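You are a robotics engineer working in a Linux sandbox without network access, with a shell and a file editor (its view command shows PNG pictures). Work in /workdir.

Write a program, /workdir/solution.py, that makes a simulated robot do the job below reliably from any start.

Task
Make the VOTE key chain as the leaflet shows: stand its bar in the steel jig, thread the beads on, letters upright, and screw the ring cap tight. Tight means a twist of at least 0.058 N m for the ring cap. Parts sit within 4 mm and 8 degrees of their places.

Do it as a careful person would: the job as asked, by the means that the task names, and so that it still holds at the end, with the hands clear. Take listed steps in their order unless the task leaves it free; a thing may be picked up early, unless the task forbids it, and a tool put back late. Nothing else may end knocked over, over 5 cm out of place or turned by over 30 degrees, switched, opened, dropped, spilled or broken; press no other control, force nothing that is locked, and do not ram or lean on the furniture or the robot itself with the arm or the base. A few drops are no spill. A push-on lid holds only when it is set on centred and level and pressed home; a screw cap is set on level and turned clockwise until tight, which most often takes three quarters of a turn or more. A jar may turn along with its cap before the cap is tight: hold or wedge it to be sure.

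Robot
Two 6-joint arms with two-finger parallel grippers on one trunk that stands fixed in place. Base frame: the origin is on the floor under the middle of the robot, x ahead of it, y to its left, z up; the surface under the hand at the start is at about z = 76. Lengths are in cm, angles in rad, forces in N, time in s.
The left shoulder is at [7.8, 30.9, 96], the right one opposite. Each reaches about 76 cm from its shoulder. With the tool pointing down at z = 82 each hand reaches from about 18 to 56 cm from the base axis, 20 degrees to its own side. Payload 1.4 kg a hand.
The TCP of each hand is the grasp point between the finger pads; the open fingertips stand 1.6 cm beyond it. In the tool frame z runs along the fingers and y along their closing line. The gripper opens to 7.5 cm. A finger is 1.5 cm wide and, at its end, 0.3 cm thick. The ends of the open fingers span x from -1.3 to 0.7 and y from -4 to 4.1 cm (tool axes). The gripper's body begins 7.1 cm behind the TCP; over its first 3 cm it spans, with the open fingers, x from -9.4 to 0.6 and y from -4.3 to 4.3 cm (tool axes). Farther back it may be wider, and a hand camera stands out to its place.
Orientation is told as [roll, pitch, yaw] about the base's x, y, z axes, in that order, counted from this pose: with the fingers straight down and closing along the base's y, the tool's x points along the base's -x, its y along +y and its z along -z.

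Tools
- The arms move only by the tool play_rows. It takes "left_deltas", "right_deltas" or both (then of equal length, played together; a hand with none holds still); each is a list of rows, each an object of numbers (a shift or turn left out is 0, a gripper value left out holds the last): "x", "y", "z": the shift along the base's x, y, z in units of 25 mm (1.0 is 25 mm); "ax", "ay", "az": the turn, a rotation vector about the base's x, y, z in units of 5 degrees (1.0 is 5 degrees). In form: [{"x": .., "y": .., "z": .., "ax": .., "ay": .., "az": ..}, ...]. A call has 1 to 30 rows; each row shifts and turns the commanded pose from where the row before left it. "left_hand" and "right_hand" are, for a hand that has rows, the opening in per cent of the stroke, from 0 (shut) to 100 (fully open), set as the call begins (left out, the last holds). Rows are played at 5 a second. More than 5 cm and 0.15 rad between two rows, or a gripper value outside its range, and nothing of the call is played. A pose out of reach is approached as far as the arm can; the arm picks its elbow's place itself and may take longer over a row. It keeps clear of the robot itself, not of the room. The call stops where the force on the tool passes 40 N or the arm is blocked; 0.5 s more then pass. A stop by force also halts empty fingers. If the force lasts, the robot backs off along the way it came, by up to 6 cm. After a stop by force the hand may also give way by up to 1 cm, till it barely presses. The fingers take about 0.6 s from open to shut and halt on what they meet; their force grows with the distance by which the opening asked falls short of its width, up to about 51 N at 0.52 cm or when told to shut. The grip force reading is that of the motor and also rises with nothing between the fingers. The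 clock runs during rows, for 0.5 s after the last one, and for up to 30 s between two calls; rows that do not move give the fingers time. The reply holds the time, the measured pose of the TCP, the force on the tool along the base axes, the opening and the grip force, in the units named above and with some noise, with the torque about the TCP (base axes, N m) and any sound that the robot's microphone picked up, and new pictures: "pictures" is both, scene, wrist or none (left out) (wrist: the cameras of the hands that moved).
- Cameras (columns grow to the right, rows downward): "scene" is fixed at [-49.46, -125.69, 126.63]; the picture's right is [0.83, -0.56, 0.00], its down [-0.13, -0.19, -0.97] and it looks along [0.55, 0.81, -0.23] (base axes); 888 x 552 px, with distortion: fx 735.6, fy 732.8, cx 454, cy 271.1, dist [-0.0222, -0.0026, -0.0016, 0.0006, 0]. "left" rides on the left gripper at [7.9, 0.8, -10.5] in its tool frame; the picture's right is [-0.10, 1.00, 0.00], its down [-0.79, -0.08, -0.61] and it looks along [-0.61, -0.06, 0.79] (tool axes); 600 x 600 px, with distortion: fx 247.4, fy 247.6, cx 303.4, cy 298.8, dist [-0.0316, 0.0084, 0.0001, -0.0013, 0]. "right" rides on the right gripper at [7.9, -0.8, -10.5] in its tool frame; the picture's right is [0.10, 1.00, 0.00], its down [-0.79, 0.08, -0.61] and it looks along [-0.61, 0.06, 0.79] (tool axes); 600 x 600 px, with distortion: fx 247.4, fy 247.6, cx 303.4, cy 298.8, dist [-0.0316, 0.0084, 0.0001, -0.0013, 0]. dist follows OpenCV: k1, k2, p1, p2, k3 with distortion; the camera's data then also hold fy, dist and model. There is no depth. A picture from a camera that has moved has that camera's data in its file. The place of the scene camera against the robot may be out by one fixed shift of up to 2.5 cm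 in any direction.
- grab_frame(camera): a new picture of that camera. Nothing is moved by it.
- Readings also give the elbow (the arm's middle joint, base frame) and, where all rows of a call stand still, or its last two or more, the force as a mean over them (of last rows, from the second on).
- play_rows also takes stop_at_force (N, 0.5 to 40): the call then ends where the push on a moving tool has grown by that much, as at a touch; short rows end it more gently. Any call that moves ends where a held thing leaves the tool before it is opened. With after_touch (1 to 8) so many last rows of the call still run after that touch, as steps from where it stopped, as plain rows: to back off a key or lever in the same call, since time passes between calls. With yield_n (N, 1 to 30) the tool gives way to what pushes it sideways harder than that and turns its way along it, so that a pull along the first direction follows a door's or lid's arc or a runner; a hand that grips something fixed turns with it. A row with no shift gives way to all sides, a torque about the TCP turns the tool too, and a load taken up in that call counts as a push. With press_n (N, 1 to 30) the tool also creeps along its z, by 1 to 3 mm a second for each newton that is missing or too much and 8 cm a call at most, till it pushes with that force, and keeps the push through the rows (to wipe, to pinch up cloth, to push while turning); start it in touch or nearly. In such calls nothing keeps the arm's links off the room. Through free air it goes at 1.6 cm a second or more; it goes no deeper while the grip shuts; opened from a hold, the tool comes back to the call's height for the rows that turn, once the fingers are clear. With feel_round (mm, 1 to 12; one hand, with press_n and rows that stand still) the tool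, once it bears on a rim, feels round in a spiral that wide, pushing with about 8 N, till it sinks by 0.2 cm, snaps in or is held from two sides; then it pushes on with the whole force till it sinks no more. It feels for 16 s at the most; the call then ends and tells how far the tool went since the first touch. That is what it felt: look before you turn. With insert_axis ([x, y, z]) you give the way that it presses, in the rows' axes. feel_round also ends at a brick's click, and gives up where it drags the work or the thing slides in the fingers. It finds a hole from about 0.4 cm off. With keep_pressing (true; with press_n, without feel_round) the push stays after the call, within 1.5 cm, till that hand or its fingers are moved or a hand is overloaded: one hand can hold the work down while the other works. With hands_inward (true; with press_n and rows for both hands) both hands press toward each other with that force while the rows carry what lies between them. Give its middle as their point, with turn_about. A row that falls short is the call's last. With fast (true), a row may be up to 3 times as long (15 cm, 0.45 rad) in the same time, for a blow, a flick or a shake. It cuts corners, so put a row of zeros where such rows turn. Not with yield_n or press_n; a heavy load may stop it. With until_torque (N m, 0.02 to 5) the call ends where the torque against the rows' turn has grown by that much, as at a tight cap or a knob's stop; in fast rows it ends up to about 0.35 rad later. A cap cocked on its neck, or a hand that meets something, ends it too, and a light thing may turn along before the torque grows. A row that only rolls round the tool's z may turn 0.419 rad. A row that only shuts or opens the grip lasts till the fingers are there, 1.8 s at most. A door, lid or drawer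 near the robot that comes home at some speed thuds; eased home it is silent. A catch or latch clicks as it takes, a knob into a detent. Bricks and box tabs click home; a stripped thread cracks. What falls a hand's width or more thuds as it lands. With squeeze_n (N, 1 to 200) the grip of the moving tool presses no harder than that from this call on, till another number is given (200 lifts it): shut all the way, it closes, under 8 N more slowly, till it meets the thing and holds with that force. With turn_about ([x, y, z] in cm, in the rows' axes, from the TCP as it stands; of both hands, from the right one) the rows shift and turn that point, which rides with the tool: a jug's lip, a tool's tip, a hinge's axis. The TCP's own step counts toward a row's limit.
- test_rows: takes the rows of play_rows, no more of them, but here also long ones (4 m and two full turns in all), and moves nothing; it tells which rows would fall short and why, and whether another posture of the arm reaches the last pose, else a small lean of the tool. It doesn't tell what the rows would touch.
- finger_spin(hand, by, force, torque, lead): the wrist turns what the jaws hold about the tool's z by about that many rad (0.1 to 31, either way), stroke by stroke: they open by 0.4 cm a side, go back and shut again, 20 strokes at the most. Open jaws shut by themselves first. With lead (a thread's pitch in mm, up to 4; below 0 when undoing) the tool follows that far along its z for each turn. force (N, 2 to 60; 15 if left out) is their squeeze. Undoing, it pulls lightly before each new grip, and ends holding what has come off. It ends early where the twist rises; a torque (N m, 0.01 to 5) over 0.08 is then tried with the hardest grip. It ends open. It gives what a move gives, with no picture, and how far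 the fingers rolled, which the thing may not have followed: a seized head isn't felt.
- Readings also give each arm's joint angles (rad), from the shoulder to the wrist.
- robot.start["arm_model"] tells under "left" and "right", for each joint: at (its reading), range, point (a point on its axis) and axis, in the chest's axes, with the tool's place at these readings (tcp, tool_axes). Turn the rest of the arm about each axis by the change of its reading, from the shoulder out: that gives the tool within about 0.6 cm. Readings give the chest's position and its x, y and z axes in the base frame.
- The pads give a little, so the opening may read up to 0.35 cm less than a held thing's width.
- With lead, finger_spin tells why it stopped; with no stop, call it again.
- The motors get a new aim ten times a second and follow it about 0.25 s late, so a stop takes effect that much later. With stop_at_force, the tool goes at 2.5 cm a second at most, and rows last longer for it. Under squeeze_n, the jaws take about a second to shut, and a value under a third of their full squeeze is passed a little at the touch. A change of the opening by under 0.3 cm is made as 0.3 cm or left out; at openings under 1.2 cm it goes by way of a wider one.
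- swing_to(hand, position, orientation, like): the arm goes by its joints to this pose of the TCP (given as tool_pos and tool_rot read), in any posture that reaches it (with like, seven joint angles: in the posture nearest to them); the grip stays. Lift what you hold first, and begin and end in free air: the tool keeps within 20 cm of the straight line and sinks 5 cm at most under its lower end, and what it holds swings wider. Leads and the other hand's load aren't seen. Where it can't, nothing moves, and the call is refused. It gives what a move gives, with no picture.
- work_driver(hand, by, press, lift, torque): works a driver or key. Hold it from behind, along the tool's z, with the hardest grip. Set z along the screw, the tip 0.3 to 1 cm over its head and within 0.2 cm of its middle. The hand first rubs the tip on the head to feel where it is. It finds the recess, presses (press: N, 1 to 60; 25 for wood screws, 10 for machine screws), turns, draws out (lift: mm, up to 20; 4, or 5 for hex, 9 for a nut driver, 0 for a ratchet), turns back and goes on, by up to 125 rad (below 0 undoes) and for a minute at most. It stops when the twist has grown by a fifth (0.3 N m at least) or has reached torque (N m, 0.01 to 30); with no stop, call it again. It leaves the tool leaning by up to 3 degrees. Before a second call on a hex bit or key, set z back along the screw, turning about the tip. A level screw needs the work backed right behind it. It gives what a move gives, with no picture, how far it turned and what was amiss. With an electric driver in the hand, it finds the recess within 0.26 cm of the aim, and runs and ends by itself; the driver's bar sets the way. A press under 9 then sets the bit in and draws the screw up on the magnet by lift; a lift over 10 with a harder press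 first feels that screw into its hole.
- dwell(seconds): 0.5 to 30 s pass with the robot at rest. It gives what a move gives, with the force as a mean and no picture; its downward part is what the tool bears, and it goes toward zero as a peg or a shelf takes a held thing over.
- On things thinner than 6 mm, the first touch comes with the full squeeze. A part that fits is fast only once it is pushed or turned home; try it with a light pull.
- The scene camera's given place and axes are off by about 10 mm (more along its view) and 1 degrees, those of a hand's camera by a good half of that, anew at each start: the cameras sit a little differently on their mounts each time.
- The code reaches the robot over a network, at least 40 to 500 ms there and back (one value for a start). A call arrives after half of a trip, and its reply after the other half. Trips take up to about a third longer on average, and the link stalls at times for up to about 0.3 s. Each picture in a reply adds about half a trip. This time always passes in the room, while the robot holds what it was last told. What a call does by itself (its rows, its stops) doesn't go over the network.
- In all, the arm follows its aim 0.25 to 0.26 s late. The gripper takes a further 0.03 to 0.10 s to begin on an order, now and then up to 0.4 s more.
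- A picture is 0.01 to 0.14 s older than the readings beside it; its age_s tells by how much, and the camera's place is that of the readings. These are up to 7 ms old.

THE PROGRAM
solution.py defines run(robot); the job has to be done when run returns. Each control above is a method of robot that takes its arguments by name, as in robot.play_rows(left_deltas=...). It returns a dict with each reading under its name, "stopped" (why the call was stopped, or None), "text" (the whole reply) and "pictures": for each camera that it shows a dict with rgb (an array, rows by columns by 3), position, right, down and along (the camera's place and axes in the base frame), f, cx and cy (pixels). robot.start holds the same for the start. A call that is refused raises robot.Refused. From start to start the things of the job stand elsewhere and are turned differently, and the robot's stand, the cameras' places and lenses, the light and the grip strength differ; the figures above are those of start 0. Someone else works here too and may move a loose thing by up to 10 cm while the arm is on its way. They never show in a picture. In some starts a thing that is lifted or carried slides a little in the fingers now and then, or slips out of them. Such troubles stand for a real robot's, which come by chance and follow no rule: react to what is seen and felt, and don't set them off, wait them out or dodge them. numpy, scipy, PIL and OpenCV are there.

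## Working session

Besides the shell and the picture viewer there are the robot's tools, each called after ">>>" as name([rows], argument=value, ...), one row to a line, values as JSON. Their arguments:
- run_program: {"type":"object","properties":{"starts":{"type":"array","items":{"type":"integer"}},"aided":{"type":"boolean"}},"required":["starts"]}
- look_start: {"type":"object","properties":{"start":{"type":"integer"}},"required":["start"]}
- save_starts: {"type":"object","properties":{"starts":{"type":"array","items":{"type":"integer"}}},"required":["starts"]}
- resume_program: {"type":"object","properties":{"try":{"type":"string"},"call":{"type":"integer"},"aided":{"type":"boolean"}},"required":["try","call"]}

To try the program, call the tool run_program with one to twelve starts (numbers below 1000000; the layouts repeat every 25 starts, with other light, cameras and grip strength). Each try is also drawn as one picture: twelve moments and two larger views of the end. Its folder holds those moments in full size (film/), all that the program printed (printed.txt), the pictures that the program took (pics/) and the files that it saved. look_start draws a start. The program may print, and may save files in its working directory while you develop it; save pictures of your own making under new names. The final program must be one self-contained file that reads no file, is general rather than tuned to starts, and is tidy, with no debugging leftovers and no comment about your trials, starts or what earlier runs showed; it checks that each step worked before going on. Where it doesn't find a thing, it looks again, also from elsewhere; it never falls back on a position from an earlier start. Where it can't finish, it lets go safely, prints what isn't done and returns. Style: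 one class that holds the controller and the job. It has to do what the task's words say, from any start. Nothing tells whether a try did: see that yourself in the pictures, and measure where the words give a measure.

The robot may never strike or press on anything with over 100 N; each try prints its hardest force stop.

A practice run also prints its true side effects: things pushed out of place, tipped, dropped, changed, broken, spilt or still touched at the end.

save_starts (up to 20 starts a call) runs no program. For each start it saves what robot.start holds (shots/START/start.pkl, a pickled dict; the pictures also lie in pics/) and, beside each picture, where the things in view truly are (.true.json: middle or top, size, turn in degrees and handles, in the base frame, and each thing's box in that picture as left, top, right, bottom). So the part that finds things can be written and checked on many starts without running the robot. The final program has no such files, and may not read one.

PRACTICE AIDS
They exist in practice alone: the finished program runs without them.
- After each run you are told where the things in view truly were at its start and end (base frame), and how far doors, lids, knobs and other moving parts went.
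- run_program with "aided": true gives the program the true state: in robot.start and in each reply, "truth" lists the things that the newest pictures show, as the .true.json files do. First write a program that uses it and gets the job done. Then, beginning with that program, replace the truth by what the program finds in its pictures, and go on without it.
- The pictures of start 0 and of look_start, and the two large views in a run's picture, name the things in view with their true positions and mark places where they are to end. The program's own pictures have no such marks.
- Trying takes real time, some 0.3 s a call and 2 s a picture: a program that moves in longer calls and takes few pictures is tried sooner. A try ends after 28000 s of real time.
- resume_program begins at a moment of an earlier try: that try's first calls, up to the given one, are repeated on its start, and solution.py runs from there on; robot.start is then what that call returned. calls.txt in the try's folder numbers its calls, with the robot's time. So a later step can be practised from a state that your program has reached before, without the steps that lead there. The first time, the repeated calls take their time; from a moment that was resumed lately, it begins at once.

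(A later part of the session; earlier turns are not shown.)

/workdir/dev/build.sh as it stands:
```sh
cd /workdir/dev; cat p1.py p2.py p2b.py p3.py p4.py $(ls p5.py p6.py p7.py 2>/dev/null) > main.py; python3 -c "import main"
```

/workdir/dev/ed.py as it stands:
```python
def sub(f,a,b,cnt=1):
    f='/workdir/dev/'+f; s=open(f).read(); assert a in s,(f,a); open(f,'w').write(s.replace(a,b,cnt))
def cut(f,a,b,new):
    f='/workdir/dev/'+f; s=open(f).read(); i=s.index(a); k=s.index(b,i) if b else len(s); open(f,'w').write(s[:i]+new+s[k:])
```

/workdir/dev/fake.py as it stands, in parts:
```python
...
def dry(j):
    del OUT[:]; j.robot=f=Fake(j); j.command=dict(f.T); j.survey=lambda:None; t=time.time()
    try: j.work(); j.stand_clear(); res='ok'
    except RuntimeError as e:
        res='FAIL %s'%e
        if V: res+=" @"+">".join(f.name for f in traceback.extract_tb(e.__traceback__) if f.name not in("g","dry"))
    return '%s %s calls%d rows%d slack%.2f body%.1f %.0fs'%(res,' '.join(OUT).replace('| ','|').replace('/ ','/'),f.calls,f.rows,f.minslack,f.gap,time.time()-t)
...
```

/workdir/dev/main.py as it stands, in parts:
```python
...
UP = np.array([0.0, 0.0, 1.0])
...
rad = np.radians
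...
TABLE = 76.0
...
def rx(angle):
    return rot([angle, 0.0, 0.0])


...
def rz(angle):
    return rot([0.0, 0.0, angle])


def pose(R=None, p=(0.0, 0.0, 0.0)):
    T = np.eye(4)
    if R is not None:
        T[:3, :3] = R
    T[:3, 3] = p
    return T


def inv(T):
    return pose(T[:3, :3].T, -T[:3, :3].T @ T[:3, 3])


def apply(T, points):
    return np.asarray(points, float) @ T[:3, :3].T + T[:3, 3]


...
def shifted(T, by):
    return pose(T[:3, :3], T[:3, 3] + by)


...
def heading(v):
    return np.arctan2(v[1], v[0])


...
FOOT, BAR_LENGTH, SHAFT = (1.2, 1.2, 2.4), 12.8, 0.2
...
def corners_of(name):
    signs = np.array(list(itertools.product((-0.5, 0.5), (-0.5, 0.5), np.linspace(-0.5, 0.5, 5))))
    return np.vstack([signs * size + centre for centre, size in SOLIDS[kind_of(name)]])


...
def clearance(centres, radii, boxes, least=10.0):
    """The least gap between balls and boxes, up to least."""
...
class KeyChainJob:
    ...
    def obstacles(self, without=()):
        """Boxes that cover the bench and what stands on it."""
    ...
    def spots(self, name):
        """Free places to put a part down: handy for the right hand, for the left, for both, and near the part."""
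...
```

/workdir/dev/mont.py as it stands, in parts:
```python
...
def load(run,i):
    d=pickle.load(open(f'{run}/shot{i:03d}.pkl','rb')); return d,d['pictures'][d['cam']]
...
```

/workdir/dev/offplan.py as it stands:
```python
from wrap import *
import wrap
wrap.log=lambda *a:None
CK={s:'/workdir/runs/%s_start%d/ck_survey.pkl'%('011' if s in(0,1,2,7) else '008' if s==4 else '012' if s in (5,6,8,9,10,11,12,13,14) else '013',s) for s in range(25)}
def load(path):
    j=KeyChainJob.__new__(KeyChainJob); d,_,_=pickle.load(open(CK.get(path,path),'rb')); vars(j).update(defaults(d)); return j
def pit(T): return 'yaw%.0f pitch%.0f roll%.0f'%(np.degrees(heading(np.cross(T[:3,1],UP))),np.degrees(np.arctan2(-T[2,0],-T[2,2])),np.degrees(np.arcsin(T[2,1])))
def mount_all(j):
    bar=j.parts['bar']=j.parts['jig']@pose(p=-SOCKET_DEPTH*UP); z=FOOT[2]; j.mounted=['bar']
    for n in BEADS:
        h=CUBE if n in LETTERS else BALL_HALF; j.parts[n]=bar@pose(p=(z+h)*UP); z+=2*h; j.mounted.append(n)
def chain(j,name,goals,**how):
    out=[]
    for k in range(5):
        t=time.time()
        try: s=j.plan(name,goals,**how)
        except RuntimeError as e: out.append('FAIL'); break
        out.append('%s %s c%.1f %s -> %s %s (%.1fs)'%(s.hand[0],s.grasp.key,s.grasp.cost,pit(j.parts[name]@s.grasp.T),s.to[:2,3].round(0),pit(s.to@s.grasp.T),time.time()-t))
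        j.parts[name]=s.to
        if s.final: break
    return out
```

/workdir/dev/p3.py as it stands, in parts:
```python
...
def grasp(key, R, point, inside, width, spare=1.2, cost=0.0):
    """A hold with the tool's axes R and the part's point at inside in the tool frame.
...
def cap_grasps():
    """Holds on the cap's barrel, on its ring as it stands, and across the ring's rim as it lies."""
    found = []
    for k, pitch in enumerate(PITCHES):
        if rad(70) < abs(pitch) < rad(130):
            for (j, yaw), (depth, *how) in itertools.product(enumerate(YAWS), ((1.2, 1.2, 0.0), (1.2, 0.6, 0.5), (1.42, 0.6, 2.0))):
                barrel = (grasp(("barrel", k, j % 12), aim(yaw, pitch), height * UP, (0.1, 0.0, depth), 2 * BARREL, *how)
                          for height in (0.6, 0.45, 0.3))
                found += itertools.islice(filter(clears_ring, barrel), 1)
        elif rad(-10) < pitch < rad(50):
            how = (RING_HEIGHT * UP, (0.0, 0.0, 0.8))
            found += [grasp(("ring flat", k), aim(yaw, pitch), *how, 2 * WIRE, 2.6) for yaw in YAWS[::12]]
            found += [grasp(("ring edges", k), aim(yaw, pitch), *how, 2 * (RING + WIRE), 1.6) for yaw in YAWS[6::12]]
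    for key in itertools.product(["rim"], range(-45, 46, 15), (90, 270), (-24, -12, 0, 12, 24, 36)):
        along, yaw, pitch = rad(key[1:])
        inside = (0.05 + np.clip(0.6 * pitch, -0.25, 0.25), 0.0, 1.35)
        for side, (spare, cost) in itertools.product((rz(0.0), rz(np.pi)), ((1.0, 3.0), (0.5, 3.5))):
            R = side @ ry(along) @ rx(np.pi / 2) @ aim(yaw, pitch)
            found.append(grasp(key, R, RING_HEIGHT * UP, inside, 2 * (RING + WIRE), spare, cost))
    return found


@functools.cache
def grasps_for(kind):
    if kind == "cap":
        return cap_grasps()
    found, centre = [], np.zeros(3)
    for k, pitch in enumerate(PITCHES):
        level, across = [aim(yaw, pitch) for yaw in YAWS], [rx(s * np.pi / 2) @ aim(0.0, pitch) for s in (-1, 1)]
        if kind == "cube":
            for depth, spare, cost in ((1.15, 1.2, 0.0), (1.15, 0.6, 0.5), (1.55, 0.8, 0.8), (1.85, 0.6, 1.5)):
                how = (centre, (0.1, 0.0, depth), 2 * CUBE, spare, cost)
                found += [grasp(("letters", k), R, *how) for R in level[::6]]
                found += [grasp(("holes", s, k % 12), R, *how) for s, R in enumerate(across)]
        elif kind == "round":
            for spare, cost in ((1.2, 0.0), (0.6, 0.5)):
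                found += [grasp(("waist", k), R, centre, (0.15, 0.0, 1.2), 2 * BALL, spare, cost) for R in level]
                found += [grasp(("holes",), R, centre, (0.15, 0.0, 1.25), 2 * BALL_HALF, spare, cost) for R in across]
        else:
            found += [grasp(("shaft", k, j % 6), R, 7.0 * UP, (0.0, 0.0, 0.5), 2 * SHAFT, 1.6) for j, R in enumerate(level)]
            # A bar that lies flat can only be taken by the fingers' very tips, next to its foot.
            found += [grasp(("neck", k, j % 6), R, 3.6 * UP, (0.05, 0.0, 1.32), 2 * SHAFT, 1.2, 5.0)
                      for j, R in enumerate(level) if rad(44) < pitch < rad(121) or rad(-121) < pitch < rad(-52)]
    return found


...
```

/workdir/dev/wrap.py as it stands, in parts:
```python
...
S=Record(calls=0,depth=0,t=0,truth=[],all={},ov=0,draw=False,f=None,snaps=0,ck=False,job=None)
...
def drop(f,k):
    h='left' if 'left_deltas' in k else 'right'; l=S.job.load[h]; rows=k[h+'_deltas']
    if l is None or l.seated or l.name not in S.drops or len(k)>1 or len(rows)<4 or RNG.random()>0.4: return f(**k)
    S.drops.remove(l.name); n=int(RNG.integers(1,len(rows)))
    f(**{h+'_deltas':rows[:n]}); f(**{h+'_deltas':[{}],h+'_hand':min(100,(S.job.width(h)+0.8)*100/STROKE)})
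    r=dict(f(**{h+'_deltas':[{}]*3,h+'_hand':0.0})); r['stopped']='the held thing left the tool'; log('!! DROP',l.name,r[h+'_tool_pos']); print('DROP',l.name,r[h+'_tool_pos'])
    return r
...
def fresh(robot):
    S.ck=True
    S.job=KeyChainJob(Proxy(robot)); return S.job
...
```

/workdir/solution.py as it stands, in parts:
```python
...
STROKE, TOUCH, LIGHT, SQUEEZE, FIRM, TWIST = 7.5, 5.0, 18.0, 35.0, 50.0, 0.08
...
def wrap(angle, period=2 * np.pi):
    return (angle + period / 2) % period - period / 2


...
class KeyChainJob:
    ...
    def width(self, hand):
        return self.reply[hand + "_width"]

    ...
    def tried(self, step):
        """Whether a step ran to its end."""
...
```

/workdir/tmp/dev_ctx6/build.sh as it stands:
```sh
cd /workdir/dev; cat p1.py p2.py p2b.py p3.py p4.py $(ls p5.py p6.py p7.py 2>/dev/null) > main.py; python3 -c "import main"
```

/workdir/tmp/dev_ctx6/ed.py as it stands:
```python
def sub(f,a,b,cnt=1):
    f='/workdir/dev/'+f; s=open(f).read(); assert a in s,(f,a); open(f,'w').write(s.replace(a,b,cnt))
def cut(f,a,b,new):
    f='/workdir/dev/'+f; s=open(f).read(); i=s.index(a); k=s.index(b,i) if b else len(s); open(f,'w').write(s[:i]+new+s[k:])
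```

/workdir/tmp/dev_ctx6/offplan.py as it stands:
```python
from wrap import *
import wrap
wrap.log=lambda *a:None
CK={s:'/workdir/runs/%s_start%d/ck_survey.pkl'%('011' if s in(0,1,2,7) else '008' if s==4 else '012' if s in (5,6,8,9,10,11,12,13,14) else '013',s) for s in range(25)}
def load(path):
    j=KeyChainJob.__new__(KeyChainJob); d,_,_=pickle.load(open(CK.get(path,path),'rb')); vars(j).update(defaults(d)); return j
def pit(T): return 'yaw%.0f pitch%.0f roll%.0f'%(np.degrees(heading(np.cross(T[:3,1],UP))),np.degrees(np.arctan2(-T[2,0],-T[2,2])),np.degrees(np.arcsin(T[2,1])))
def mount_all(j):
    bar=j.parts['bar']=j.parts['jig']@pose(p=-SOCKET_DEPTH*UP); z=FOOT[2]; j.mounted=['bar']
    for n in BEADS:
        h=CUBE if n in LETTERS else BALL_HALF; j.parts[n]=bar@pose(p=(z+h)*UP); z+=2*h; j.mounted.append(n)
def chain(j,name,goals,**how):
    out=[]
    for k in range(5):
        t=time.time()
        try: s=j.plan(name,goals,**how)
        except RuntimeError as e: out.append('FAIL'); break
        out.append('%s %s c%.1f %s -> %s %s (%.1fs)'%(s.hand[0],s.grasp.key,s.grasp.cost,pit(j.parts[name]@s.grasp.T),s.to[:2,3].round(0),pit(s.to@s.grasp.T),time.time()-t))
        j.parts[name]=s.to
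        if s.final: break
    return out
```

```bash
cd /workdir; cat > dev/bardry.py <<'E'
# dry run with a fallen bar
from fake import *
for a in sys.argv[1:]:
    if a[0]=='-': continue
    for seed in range(2):
        j=load(int(a)); rng=np.random.default_rng(int(a)*10+seed); c=(j.parts['jig'],j.parts['bar'])[seed][:3,3]
        for _ in range(1000):
            T=pose(rz(rng.uniform(0,6.28)),np.r_[c[:2]+rng.uniform(-9,9,2),TABLE])@pose(rx(rad(92)),(0,2.5,0.7))
            if seed and abs(apply(inv(j.board),T[:3,3]))[1]<5 and abs(apply(inv(j.board),T[:3,3]))[0]<12: T=shifted(T,0.8*UP)
            P=apply(T,corners_of('bar'))
            if clearance(P,0.0,j.obstacles(['bar'])[1:])>-0.05 and apply(inv(j.edge),P)[:,0].min()>0: break
        j.parts['bar']=T; j.screw_cap=j.set_cap=lambda:None; j.thread=lambda n:None
        print(a,seed,T[:3,3].round(0),'hd%.0f'%np.degrees(heading(T[:3,2])),'spots',len(j.spots('bar')),dry(j),flush=True)
E
sleep 420; cat tmp/fakeall14.txt | cut -c1-250
```

```text
0 ok bar:r [p30] firstR:r [p45] E:r [p38] T:r [p30] O:r [p30] V:r [p23] lastR:r [p23] cap:r(c2.0) WD-0.03 cap:l [p90] WD-0.02 ||||||||| calls217 rows2132 slack0.04 body1.4 77s
1 ok bar:r [p30] firstR:r [p53] E:l E:r [p38] T:r [p60] O:r [p52] V:r [p38] lastR:r [p38] cap:l [p90] /|/|/|/|/|/|/|/| calls270 rows2204 slack0.02 body3.0 55s
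2 ok bar:r [p30] firstR:r [p45] E:r [p38] T:r T:r [p23] O:r [p45] V:r [p30] lastR:r(c0.5) [p30] cap:l(c0.5) [p98] WD-0.10 /|/|/|/|/|/|/|/| calls270 rows2233 slack0.07 body3.0 75s
3 ok bar:r [p37] firstR:r [p45] E:r(c0.8) [p45] T:r [p75] O:l O:r [p30] V:r [p30] lastR:l(c0.5) lastR:r [p68] cap:l(c2.0) WD-0.03 cap:l [p90] |/|/|/|/|/|/|/|/| calls309 rows2401 slack0.07 body3.0 94s
4 ok bar:r [p30] firstR:r [p53] E:r [p38] T:r [p45] O:r [p45] V:r(c1.5) [p45] lastR:r [p23] cap:l(c2.0) [p98] WD-0.12 |/|/|/|/|/|/|/|/ calls254 rows2078 slack0.06 body1.5 93s
5 ok bar:r [p30] firstR:r [p53] E:l E:r [p38] T:r(c0.5) [p38] O:r O:r [p15] V:r [p30] lastR:r [p30] cap:r [p90] ||||||||/ calls227 rows2105 slack0.03 body3.0 88s
6 ok bar:r [p23] firstR:r [p45] E:r E:r [p53] T:r [p23] O:r(c0.8) [p23] V:r [p60] lastR:r [p30] cap:l cap:l [p98] ||||||||| calls228 rows2264 slack0.04 body2.0 66s
7 ok bar:r [p30] firstR:r [p45] E:r [p38] T:l T:r [p68] O:r [p45] V:r(c1.5) [p68] lastR:r [p22] cap:r [p30] |||||||| calls208 rows1973 slack0.06 body2.7 52s
8 ok bar:r [p30] firstR:r [p45] E:r [p38] T:l T:r [p30] O:l O:r [p68] V:r [p15] lastR:r [p60] cap:l cap:l [p90] WD-0.02 /|/|/|/|/|/|/|/| calls303 rows2521 slack0.04 body3.0 61s
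9 ok bar:r [p30] firstR:r [p52] E:r [p38] T:r [p30] O:l O:r [p30] V:r [p30] lastR:r [p30] cap:r(c2.0) [p82] /|||||||| calls214 rows2034 slack0.06 body3.0 52s
10 ok bar:r [p30] firstR:r [p53] E:r [p38] T:r T:r [p23] O:l O:r [p23] V:l(c0.8) V:r [p23] lastR:r [p30] cap:r(c2.0) [p90] |/|/|/|/|/|/|/|/ calls297 rows2354 slack0.07 body3.0 83s
11 ok bar:r [p30] firstR:r [p45] E:r [p38] T:l(c0.8) T:r [p30] O:r(c0.8) [p38] V:r(c0.8) [p23] lastR:r [p15] cap:l(c2.0) [p90] WD-0.07 |||||||| calls219 rows2068 slack0.07 body3.0 53s
12 ok bar:r [p30] firstR:r [p53] E:r E:r [p68] T:r [p38] O:r [p38] V:r [p23] lastR:r [p30] cap:r(c3.5) WD-0.11 cap:l [p82] |/|/|/|/|/|||| calls269 rows2390 slack0.03 body3.0 84s
13 ok bar:r [p38] firstR:r [p53] E:r [p38] T:r(c1.5) [p38] O:l O:r [p68] V:r [p45] lastR:r(c0.5) [p60] cap:l(c3.0) WD-0.05 cap:l [p82] |/|/|/|/|/|/|/|/| calls291 rows2266 slack0.05 body3.0 90s
14 ok bar:r [p38] firstR:r [p52] E:r [p45] T:l T:r [p23] O:r(c0.8) [p68] V:r [p38] lastR:r [p38] cap:r [p82] /|/|/|/|/|/|/|/| calls276 rows2178 slack0.11 body3.0 54s
15 ok bar:r [p30] firstR:r [p45] E:r [p38] T:r(c1.5) [p45] O:l O:r [p30] V:r [p30] lastR:r [p38] cap:r [p82] /|/|/|/|/|/|/|/| calls271 rows2269 slack0.03 body3.0 62s
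16 ok bar:r [p30] firstR:r [p45] E:r [p38] T:r [p45] O:r [p38] V:r [p45] lastR:r [p45] cap:l(c3.0) WD-0.05 cap:l [p82] ||||||||| calls215 rows2020 slack0.08 body3.0 55s
17 ok bar:r [p30] firstR:l firstR:r [p53] E:r [p38] T:r [p45] O:l O:r [p30] V:r [p38] lastR:r [p23] cap:r [p90] /|/|/|/|/|/|/|/| calls280 rows2287 slack0.03 body3.0 78s
18 ok bar:r [p38] firstR:r [p45] E:r [p38] T:r [p45] O:r [p45] V:r [p53] lastR:r [p38] cap:r(c3.0) WD-0.05 cap:r [p82] /|/|/|/|/|/|/|/| calls266 rows2124 slack0.09 body3.0 52s
19 ok bar:r [p30] firstR:r [p45] E:r [p38] T:r(c0.8) [p23] O:r [p45] V:r [p30] lastR:r [p38] cap:l [p82] ||||||||| calls199 rows1977 slack0.05 body3.0 59s
20 ok bar:r [p30] firstR:r [p45] E:r(c0.8) [p45] T:r(c1.5) [p23] O:r [p75] V:r [p30] lastR:r [p23] cap:l [p82] ||||||||| calls201 rows1968 slack0.03 body3.0 54s
21 ok bar:r [p30] firstR:r [p53] E:r [p30] T:r [p53] O:r [p38] V:l V:r [p38] lastR:r [p30] cap:r(c2.0) WD-0.09 cap:r [p90] WD-0.02 |/|/|/|/|/|/|/|/| calls292 rows2501 slack0.02 body3.0 67s
22 ok bar:r [p30] firstR:r [p45] E:r [p38] T:r [p38] O:l(c0.5) O:r [p45] V:r [p30] lastR:r lastR:r [p68] cap:r(c0.5) [p90] WD-0.10 /|/|/|/|/|/|/|/| calls283 rows2366 slack0.03 body3.0 63s
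23 ok bar:r [p38] firstR:r [p45] E:r [p45] T:r [p68] O:l O:r [p30] V:r [p45] lastR:l lastR:r [p30] cap:l(c0.5) [p82] |/|/|/|/|/|/|/|/ calls286 rows2317 slack0.06 body3.0 66s
24 ok bar:r [p30] firstR:r [p45] E:r [p38] T:r(c0.8) [p30] O:l O:r [p30] V:r(c0.8) [p23] lastR:r [p38] cap:r(c2.0) [p90] WD-0.06 |/|/|/|/|/|/|/|/| calls277 rows2274 slack0.06 body3.0 60s

real	14m40.013s
user	25m5.515s
sys	0m5.227s
```

```bash
cd /workdir
bash dev/build.sh; cd dev; (timeout 500 ../py bardry.py 0 2 4 6 8 10 > ../tmp/b0.txt 2>&1 & timeout 500 ../py bardry.py 1 3 5 7 9 11 > ../tmp/b1.txt 2>&1; wait); sort -n ../tmp/b0.txt ../tmp/b1.txt | cut -c1-220
```

```text
0 0 [ 43. -13.  77.] hd-84 spots 3 ok bar:r(c5.0) [p82] calls14 rows153 slack0.05 body1.5 16s
0 1 [40. -7. 78.] hd-109 spots 3 ok bar:r [p-60 NOOBS] calls12 rows115 slack0.35 body3.0 5s
1 0 [40.  1. 77.] hd-106 spots 3 ok bar:r(c5.0) [p-53] calls14 rows135 slack0.45 body3.0 6s
1 1 [42. 10. 78.] hd-80 spots 3 ok bar:l(c5.0) bar:r [p30] calls32 rows309 slack0.24 body0.7 19s
2 0 [ 46. -25.  77.] hd11 spots 3 ok bar:r(c5.0) bar:r [p52] calls33 rows345 slack0.12 body3.0 20s
2 1 [49.  0. 78.] hd-93 spots 3 ok bar:r(c5.0) [p-53] calls15 rows162 slack0.03 body3.0 7s
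3 0 [ 52. -14.  77.] hd92 spots 4 ok bar:r(c5.0) bar:r [p30] calls28 rows224 slack0.13 body2.9 25s
3 1 [50. -4. 77.] hd80 spots 3 ok bar:l(c5.0) bar:r [p30] calls32 rows297 slack0.10 body0.8 18s
4 0 [ 39. -11.  77.] hd25 spots 2 ok bar:r(c5.0) bar:r [p53] calls32 rows334 slack0.27 body0.6 16s
4 1 [46.  4. 78.] hd-117 spots 2 ok bar:r(c5.0) [p-53] calls14 rows146 slack0.51 body3.0 4s
5 0 [40. -8. 77.] hd-100 spots 3 ok bar:r(c5.0) bar:r(c5.0) [p60 NOOBS] calls26 rows204 slack0.23 body3.0 20s
5 1 [45. -0. 78.] hd61 spots 3 ok bar:l(c5.0) bar:r [p23] calls31 rows306 slack0.31 body0.9 18s
6 0 [ 46. -25.  77.] hd-94 spots 2 ok bar:r(c5.0) [p53] calls14 rows157 slack0.10 body3.0 5s
6 1 [45. -8. 78.] hd135 spots 2 FAIL no way to take the bar  calls0 rows0 slack9.00 body9.0 11s
7 0 [45. -6. 77.] hd-103 spots 3 FAIL no way to take the bar  calls0 rows0 slack9.00 body9.0 16s
7 1 [37.  4. 78.] hd122 spots 3 ok bar:r(c5.0) [p68] calls14 rows158 slack0.08 body2.0 18s
8 0 [ 39. -16.  77.] hd36 spots 3 ok bar:r(c5.0) bar:r [p30] calls28 rows241 slack0.12 body2.9 16s
8 1 [41.  6. 78.] hd66 spots 3 ok bar:l(c5.0) bar:r [p30] calls29 rows304 slack0.25 body3.0 10s
9 0 [40. -8. 77.] hd-90 spots 3 ok bar:r(c5.0) [p68] calls14 rows154 slack0.26 body3.0 9s
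9 1 [43. -0. 78.] hd116 spots 3 ok bar:l(c5.0) bar:r [p53] calls30 rows279 slack0.07 body3.0 20s
10 0 [49. -6. 77.] hd-173 spots 3 ok bar:r(c5.0) [p-53 NOOBS] calls12 rows111 slack0.24 body3.0 5s
10 1 [47.  9. 78.] hd-111 spots 3 ok bar:r(c5.0) [p-53 NOOBS] calls12 rows116 slack0.24 body3.0 6s
11 0 [ 41. -15.  77.] hd-65 spots 4 ok bar:r(c5.0) [p68] calls14 rows163 slack0.16 body1.7 8s
11 1 [41.  5. 78.] hd-112 spots 4 FAIL no way to take the bar  calls0 rows0 slack9.00 body9.0 16s
```

```bash
cd /workdir; cat > tmp/e21.py <<'E'
from ed import *
cut('p3.py','''            # A bar that lies flat can only''','''    return found


def holds_of''','''            # A bar that lies flat can only be taken by the fingers' very tips.
            for height, (spare, cost) in itertools.product((3.6, 5.6), ((1.2, 5.0), (0.7, 5.5))):
                found += [grasp(("neck", height, k, j % 6), R, height * UP, (0.05, 0.0, 1.32), 2 * SHAFT, spare, cost)
                          for j, R in enumerate(level) if rad(44) < pitch < rad(136) or rad(-136) < pitch < rad(-52)]
''')
E
PYTHONPATH=/workdir/dev python3 tmp/e21.py; bash dev/build.sh; cd dev; (timeout 550 ../py bardry.py 6 12 14 16 18 20 22 24 > ../tmp/b0.txt 2>&1 & timeout 550 ../py bardry.py 7 11 13 15 17 19 21 23 > ../tmp/b1.txt 2>&1; wait); sort -n ../tmp/b0.txt ../tmp/b1.txt | cut -c1-220
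```

```text
6 0 [ 46. -25.  77.] hd-94 spots 2 ok bar:r(c5.0) [p53] calls14 rows157 slack0.10 body3.0 7s
6 1 [45. -8. 78.] hd135 spots 2 ok bar:r(c5.5) [p60] calls15 rows173 slack0.03 body1.8 18s
7 0 [45. -6. 77.] hd-103 spots 3 FAIL no way to take the bar  calls0 rows0 slack9.00 body9.0 19s
7 1 [37.  4. 78.] hd122 spots 3 ok bar:r(c5.0) [p75] calls14 rows148 slack0.39 body3.0 10s
11 0 [ 41. -15.  77.] hd-65 spots 4 ok bar:r(c5.0) [p68] calls14 rows163 slack0.16 body1.7 11s
11 1 [41.  5. 78.] hd-112 spots 4 ok bar:r(c5.0) [p-60] calls14 rows151 slack0.38 body3.0 8s
12 0 [ 51. -33.  77.] hd-47 spots 3 ok bar:r(c5.5) bar:r [p45] calls31 rows325 slack0.26 body3.0 24s
12 1 [48. -9. 78.] hd138 spots 3 ok bar:r(c5.0) [p68] calls14 rows164 slack0.15 body3.0 6s
13 0 [ 38. -16.  77.] hd73 spots 3 ok bar:r(c5.0) [p75] calls14 rows139 slack0.05 body3.0 7s
13 1 [48. 11. 78.] hd-150 spots 3 ok bar:r(c5.0) [p-52] calls14 rows140 slack0.37 body3.0 7s
14 0 [39. -4. 77.] hd-97 spots 3 ok bar:r(c5.0) [p68] calls14 rows133 slack0.06 body3.0 7s
14 1 [42.  4. 78.] hd48 spots 3 FAIL no free way for the right hand bar:l(c5.5) fewviews bar:r calls20 rows131 slack0.20 body1.7 32s
15 0 [ 56. -28.  77.] hd-120 spots 2 ok bar:r(c5.5) [p68] calls14 rows153 slack0.28 body3.0 4s
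15 1 [57. -5. 77.] hd-96 spots 2 ok bar:r(c5.5) bar:r [p45] calls33 rows326 slack0.04 body1.2 16s
16 0 [ 38. -19.  77.] hd61 spots 2 ok bar:l(c5.5) bar:r [p23] calls32 rows305 slack0.11 body2.2 17s
16 1 [44.  3. 78.] hd-135 spots 2 ok bar:r(c5.5) [p-53 NOOBS] calls12 rows116 slack0.18 body3.0 15s
17 0 [47. -9. 77.] hd-103 spots 2 ok bar:r(c5.0) [p-53] calls14 rows167 slack0.37 body3.0 7s
17 1 [49. -2. 78.] hd126 spots 2 ok bar:l(c5.0) bar:r [p60] calls30 rows290 slack0.04 body3.0 23s
18 0 [ 43. -19.  77.] hd-50 spots 2 ok bar:r(c5.0) bar:r [p30] calls28 rows260 slack0.10 body3.0 14s
18 1 [49. -3. 78.] hd105 spots 2 ok bar:l(c5.0) bar:r [p68] calls30 rows294 slack0.36 body3.0 18s
19 0 [ 35. -10.  77.] hd101 spots 4 ok bar:r(c5.0) [p68] calls14 rows152 slack0.14 body3.0 18s
19 1 [46. -3. 78.] hd114 spots 4 ok bar:l(c5.0) bar:r [p53] calls31 rows298 slack0.03 body3.0 36s
20 0 [ 51. -35.  77.] hd143 spots 3 ok bar:r(c5.0) bar:r [p23] calls28 rows274 slack0.30 body3.0 10s
20 1 [ 37. -15.  77.] hd1 spots 4 ok bar:r(c5.0) bar:r [p53] calls31 rows335 slack0.16 body1.0 27s
21 0 [ 50. -21.  77.] hd135 spots 2 FAIL no way to take the bar  calls0 rows0 slack9.00 body9.0 12s
21 1 [51. -9. 78.] hd112 spots 2 ok bar:l(c5.0) bar:r [p45] calls29 rows289 slack0.27 body3.0 21s
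22 0 [ 47. -19.  77.] hd-120 spots 1 ok bar:r(c5.5) [p-60] WD-0.05 calls15 rows177 slack0.19 body3.0 7s
22 1 [ 45. -18.  77.] hd18 spots 1 ok bar:r(c5.0) bar:r [p60] calls33 rows345 slack0.10 body0.6 12s
23 0 [ 57. -14.  77.] hd-94 spots 3 ok bar:r(c5.0) [p68] calls14 rows159 slack0.27 body3.0 7s
23 1 [51.  7. 78.] hd120 spots 3 ok bar:l(c5.0) bar:l bar:r [p30] calls46 rows444 slack0.14 body3.0 30s
24 0 [ 52. -25.  77.] hd-120 spots 3 ok bar:r(c5.0) [p68] calls14 rows154 slack0.19 body3.0 7s
24 1 [46. -6. 78.] hd51 spots 3 ok bar:r(c5.5) bar:r [p60] calls32 rows335 slack0.13 body1.0 20s
```

```bash
cd /workdir; python3 - <<'E'
s=open('dev/wrap.py').read()
s=s.replace("or len(rows)<4 or RNG.random()>0.4: return f(**k)","or len(rows)<4 or RNG.random()>0.4*(1+9*(l.name=='bar')) or (l.name=='bar' and sys._getframe(4).f_code.co_name!='try_travel'): return f(**k)")
s=s.replace("n=int(RNG.integers(1,len(rows)))","n=int(RNG.integers(len(rows)//2 if l.name=='bar' else 1,len(rows)))")
s=s.replace("f(**{h+'_deltas':[{}],h+'_hand':min(100,(S.job.width(h)+0.8)*100/STROKE)})","f(**{h+'_deltas':[{}]*3,h+'_hand':min(100,(S.job.width(h)+1.2)*100/STROKE)})")
open('dev/wrap.py','w').write(s)
E
cat > dev/sol_drop.py <<'E'
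import sys; sys.path.insert(0,'/workdir/dev')
from wrap import *
@guarded
def run(robot):
    j=fresh(robot); S.drops=['bar']; j.thread=lambda n:None; j.set_cap=j.screw_cap=lambda:None
    for _ in range(5):
        if j.tried(j.work): break
        j.tried(j.recover)
    j.tried(j.stand_clear); print('mounted',len(j.mounted),'tight',j.tight)
E
cp dev/sol_drop.py solution.py; grep -n "_getframe(4)" dev/wrap.py | cut -c1-60
```

```text
50:    if l is None or l.seated or l.name not in S.drops or 
```

>>> run_program(starts=[53,62,66,70], aided=true)

```text
start 53: the program ran to its end; ended at 734 s after 349 calls; force stops 0; side effects: none; picture: runs/037_start53/film.png
truly, at the start (base frame, cm): beading jig middle [45.4, -5.5, 77.1], turned 37.0 degrees; key chain bar middle [48.6, 6.2, 83.2], turned -90.0 degrees; round bead middle [53.4, 21.2, 76.8], turned -164.0 degrees; gold e bead middle [39.6, 25.3, 76.8], turned -43.0 degrees; red t bead middle [43.4, 25.8, 77.6], turned -85.0 degrees; silver o bead middle [48.6, 25.8, 77.6], turned -76.0 degrees; blue v bead middle [43.5, 8.8, 77.6], turned 104.0 degrees; round bead middle [45.0, 20.1, 77.5], turned -60.0 degrees; ring cap middle [39.6, 15.5, 76.5], turned -173.0 degrees; bead board middle [46.0, 16.0, 77.0], turned -90.0 degrees; key chain leaflet middle [61.0, 5.0, 90.5], turned -90.0 degrees; kitchen scale tare button middle [65.9, 36.5, 77.9], slid to -0.0 (shut 0.0, open 0.2)
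truly, at the end (base frame, cm): beading jig middle [45.4, -5.5, 77.1], turned 37.0 degrees; key chain bar middle [48.6, 6.2, 83.2], turned -90.0 degrees; round bead middle [53.4, 21.2, 76.8], turned -164.0 degrees; gold e bead middle [39.6, 25.3, 76.8], turned -43.0 degrees; red t bead middle [43.4, 25.8, 77.6], turned -85.0 degrees; silver o bead middle [48.6, 25.8, 77.6], turned -76.0 degrees; blue v bead middle [43.5, 8.8, 77.6], turned 104.0 degrees; round bead middle [45.0, 20.1, 77.5], turned -60.0 degrees; ring cap middle [39.6, 15.5, 76.5], turned -173.0 degrees; silver key clip middle [45.5, -66.1, 76.2], turned -90.0 degrees; bead board middle [46.0, 16.0, 77.0], turned -90.0 degrees; brass key clip middle [44.5, -70.6, 76.2], turned -90.0 degrees; stir stick middle [48.4, 68.2, 76.1], turned -94.0 degrees; stir stick middle [51.6, 69.0, 76.1], turned -89.0 degrees; kitchen scale tare button middle [65.9, 36.5, 77.9], slid to -0.0 (shut 0.0, open 0.2); stir stick middle [54.8, 68.2, 76.1], turned -92.0 degrees
truly, parts that move: kitchen scale tare button slides from 0 (shut) to 2 (open) mm: -0 at the start, -0 to -0 on the way, -0 at the end; letter mould left edge turns from 0 (shut) to 80 (open) degrees: 0 at the start, 0 to 0 on the way, 0 at the end; charm mould right edge turns from 0 (shut) to 80 (open) degrees: -0 at the start, -0 to -0 on the way, -0 at the end; letter mould right edge turns from 0 (shut) to 80 (open) degrees: 0 at the start, 0 to 0 on the way, 0 at the end; silver key clip gate turns from 0 (shut) to 30 (open) degrees: -0 at the start, -0 to -0 on the way, -0 at the end
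Trouble: Can't get local object 'run.<locals>.<lambda>'.
Trouble: Can't get local object 'run.<locals>.<lambda>'.
Trouble: Can't get local object 'run.<locals>.<lambda>'.
Trouble: Can't get local object 'run.<locals>.<lambda>'.
Trouble: Can't get local object 'run.<locals>.<lambda>'.
mounted 0 tight False
calls 349 t 734 cpu 268

start 62: the program ran to its end; ended at 796 s after 351 calls; force stops 0; side effects: none; picture: runs/037_start62/film.png
truly, at the start (base frame, cm): beading jig middle [45.2, -28.7, 77.1], turned 100.0 degrees; key chain bar middle [48.6, -13.8, 83.2], turned -90.0 degrees; round bead middle [47.9, -6.0, 77.5], turned -104.0 degrees; gold e bead middle [39.2, -15.8, 76.8], turned -62.0 degrees; red t bead middle [40.8, 9.8, 76.8], turned -148.0 degrees; silver o bead middle [49.4, 8.3, 77.6], turned 157.0 degrees; blue v bead middle [43.4, -0.6, 77.6], turned -96.0 degrees; round bead middle [39.5, -7.8, 76.7], turned -179.0 degrees; ring cap middle [45.3, -12.2, 77.3], turned -62.0 degrees; stir stick middle [48.4, 48.2, 76.1], turned -94.0 degrees; stir stick middle [51.6, 49.0, 76.1], turned -89.0 degrees; bead board middle [46.0, -4.0, 77.0], turned -90.0 degrees; key chain leaflet middle [60.6, -15.5, 90.5], turned -90.0 degrees; stir stick middle [54.8, 48.2, 76.1], turned -92.0 degrees; stir stick middle [58.0, 49.0, 76.1], turned -87.0 degrees
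truly, at the end (base frame, cm): beading jig middle [45.2, -28.7, 77.1], turned 100.0 degrees; key chain bar middle [48.6, -13.8, 83.2], turned -90.0 degrees; round bead middle [47.9, -6.0, 77.5], turned -104.0 degrees; gold e bead middle [39.2, -15.8, 76.8], turned -62.0 degrees; red t bead middle [40.8, 9.8, 76.8], turned -148.0 degrees; silver o bead middle [49.4, 8.3, 77.6], turned 157.0 degrees; blue v bead middle [43.4, -0.6, 77.6], turned -96.0 degrees; round bead middle [39.5, -7.8, 76.7], turned -179.0 degrees; ring cap middle [45.3, -12.2, 77.3], turned -62.0 degrees; stir stick middle [48.4, 48.2, 76.1], turned -94.0 degrees; stir stick middle [51.6, 49.0, 76.1], turned -89.0 degrees; stir stick middle [54.8, 48.2, 76.1], turned -92.0 degrees; stir stick middle [58.0, 49.0, 76.1], turned -87.0 degrees; key chain leaflet middle [60.6, -15.5, 90.5], turned -90.0 degrees; mixing cup middle [70.0, 40.0, 80.3], turned -90.0 degrees
truly, parts that move: charm mould left edge turns from 0 (shut) to 80 (open) degrees: 0 at the start, 0 to 0 on the way, 0 at the end; kitchen scale tare button slides from 0 (shut) to 2 (open) mm: -0 at the start, -0 to -0 on the way, -0 at the end; charm mould right edge turns from 0 (shut) to 80 (open) degrees: -0 at the start, -0 to -0 on the way, -0 at the end; letter mould left edge turns from 0 (shut) to 80 (open) degrees: 0 at the start, 0 to 0 on the way, 0 at the end
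Trouble: Can't get local object 'run.<locals>.<lambda>'.
Trouble: Can't get local object 'run.<locals>.<lambda>'.
Trouble: Can't get local object 'run.<locals>.<lambda>'.
Trouble: Can't get local object 'run.<locals>.<lambda>'.
Trouble: Can't get local object 'run.<locals>.<lambda>'.
mounted 0 tight False
calls 351 t 796 cpu 307

start 66: the program ran to its end; ended at 824 s after 349 calls; force stops 0; side effects: none; picture: runs/037_start66/film.png
truly, at the start (base frame, cm): beading jig middle [45.9, -17.9, 77.1], turned -61.0 degrees; key chain bar middle [48.6, -3.8, 83.2], turned -90.0 degrees; round bead middle [40.9, 19.5, 76.7], turned -114.0 degrees; gold e bead middle [40.4, -7.6, 76.8], turned -157.0 degrees; red t bead middle [43.4, 15.8, 77.6], turned -85.0 degrees; silver o bead middle [47.6, 12.8, 77.6], turned 36.0 degrees; blue v bead middle [40.2, 6.2, 77.3], turned 58.0 degrees; round bead middle [41.1, 1.2, 77.5], turned -50.0 degrees; ring cap middle [50.8, 1.5, 77.0], turned -57.0 degrees; bead board middle [46.0, 6.0, 77.0], turned -90.0 degrees; key chain leaflet middle [61.0, -5.0, 90.5], turned -90.0 degrees; kitchen scale tare button middle [65.9, 26.5, 77.9], slid to -0.0 (shut 0.0, open 0.2)
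truly, at the end (base frame, cm): beading jig middle [45.9, -17.9, 77.1], turned -61.0 degrees; key chain bar middle [48.6, -3.8, 83.2], turned -90.0 degrees; round bead middle [40.9, 19.5, 76.7], turned -114.0 degrees; gold e bead middle [40.4, -7.6, 76.8], turned -157.0 degrees; red t bead middle [43.4, 15.8, 77.6], turned -85.0 degrees; silver o bead middle [47.6, 12.8, 77.6], turned 36.0 degrees; blue v bead middle [40.2, 6.2, 77.3], turned 58.0 degrees; round bead middle [41.1, 1.2, 77.5], turned -50.0 degrees; ring cap middle [50.8, 1.5, 77.0], turned -57.0 degrees; silver key clip middle [45.5, -76.1, 76.2], turned -90.0 degrees; kitchen scale tare button middle [65.9, 26.5, 77.9], slid to -0.0 (shut 0.0, open 0.2); coaster mould middle [70.0, -43.5, 76.8], turned -90.0 degrees; bead board middle [46.0, 6.0, 77.0], turned -90.0 degrees
truly, parts that move: kitchen scale tare button slides from 0 (shut) to 2 (open) mm: -0 at the start, -0 to -0 on the way, -0 at the end; charm mould right edge turns from 0 (shut) to 80 (open) degrees: -0 at the start, -0 to -0 on the way, -0 at the end; letter mould left edge turns from 0 (shut) to 80 (open) degrees: 0 at the start, 0 to 0 on the way, 0 at the end; letter mould right edge turns from 0 (shut) to 80 (open) degrees: 0 at the start, 0 to 0 on the way, 0 at the end
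Trouble: Can't get local object 'run.<locals>.<lambda>'.
Trouble: Can't get local object 'run.<locals>.<lambda>'.
Trouble: Can't get local object 'run.<locals>.<lambda>'.
Trouble: Can't get local object 'run.<locals>.<lambda>'.
Trouble: Can't get local object 'run.<locals>.<lambda>'.
mounted 0 tight False
calls 349 t 824 cpu 313

start 70: the program ran to its end; ended at 848 s after 357 calls; force stops 0; side effects: none; picture: runs/037_start70/film.png
truly, at the start (base frame, cm): beading jig middle [48.0, -23.3, 77.1], turned 52.0 degrees; key chain bar middle [48.6, -8.8, 83.2], turned -90.0 degrees; round bead middle [45.0, -6.9, 77.5], turned -97.0 degrees; gold e bead middle [52.5, 14.4, 76.8], turned 24.0 degrees; red t bead middle [40.6, 14.7, 76.8], turned -56.0 degrees; silver o bead middle [38.6, -6.0, 76.8], turned -106.0 degrees; blue v bead middle [39.7, 10.4, 76.8], turned -2.0 degrees; round bead middle [43.4, -2.0, 77.5], turned -90.0 degrees; ring cap middle [39.4, -0.4, 76.8], turned -74.0 degrees; bead board middle [46.0, 1.0, 77.0], turned -90.0 degrees; key chain leaflet middle [61.0, -10.0, 90.5], turned -90.0 degrees; kitchen scale tare button middle [65.9, 21.5, 77.9], slid to -0.0 (shut 0.0, open 0.2)
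truly, at the end (base frame, cm): beading jig middle [48.0, -23.3, 77.1], turned 52.0 degrees; key chain bar middle [48.6, -8.8, 83.2], turned -90.0 degrees; round bead middle [45.0, -6.9, 77.5], turned -97.0 degrees; gold e bead middle [52.5, 14.4, 76.8], turned 24.0 degrees; red t bead middle [40.6, 14.7, 76.8], turned -56.0 degrees; silver o bead middle [38.6, -6.0, 76.8], turned -106.0 degrees; blue v bead middle [39.7, 10.4, 76.8], turned -2.0 degrees; round bead middle [43.4, -2.0, 77.5], turned -90.0 degrees; ring cap middle [39.4, -0.4, 76.8], turned -74.0 degrees; stir stick middle [48.4, 53.2, 76.1], turned -94.0 degrees; stir stick middle [51.6, 54.0, 76.1], turned -89.0 degrees; stir stick middle [54.8, 53.2, 76.1], turned -92.0 degrees; stir stick middle [58.0, 54.0, 76.1], turned -87.0 degrees; key chain leaflet middle [61.0, -10.0, 90.5], turned -90.0 degrees; coaster mould middle [70.0, -48.5, 76.8], turned -90.0 degrees; mixing cup middle [70.0, 45.0, 80.3], turned -90.0 degrees
truly, parts that move: kitchen scale tare button slides from 0 (shut) to 2 (open) mm: -0 at the start, -0 to -0 on the way, -0 at the end; charm mould right edge turns from 0 (shut) to 80 (open) degrees: -0 at the start, -0 to -0 on the way, -0 at the end; letter mould left edge turns from 0 (shut) to 80 (open) degrees: 0 at the start, 0 to 0 on the way, 0 at the end
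Trouble: Can't get local object 'run.<locals>.<lambda>'.
Trouble: Can't get local object 'run.<locals>.<lambda>'.
Trouble: Can't get local object 'run.<locals>.<lambda>'.
Trouble: Can't get local object 'run.<locals>.<lambda>'.
Trouble: Can't get local object 'run.<locals>.<lambda>'.
mounted 0 tight False
calls 357 t 848 cpu 307
```

```bash
cd /workdir; rm -rf runs/037_*/pics; cat > dev/sol_drop.py <<'E'
import sys; sys.path.insert(0,'/workdir/dev')
from wrap import *
KeyChainJob.thread=KeyChainJob.set_cap=KeyChainJob.screw_cap=lambda *a:None
@guarded
def run(robot):
    j=fresh(robot); S.drops=['bar']
    for _ in range(5):
        if j.tried(j.work): break
        j.tried(j.recover)
    j.tried(j.stand_clear); print('mounted',len(j.mounted),'tight',j.tight)
E
cp dev/sol_drop.py solution.py; df -h /workdir | tail -1
```

```text
/dev/vda        252G   11G   71G  14% /
```

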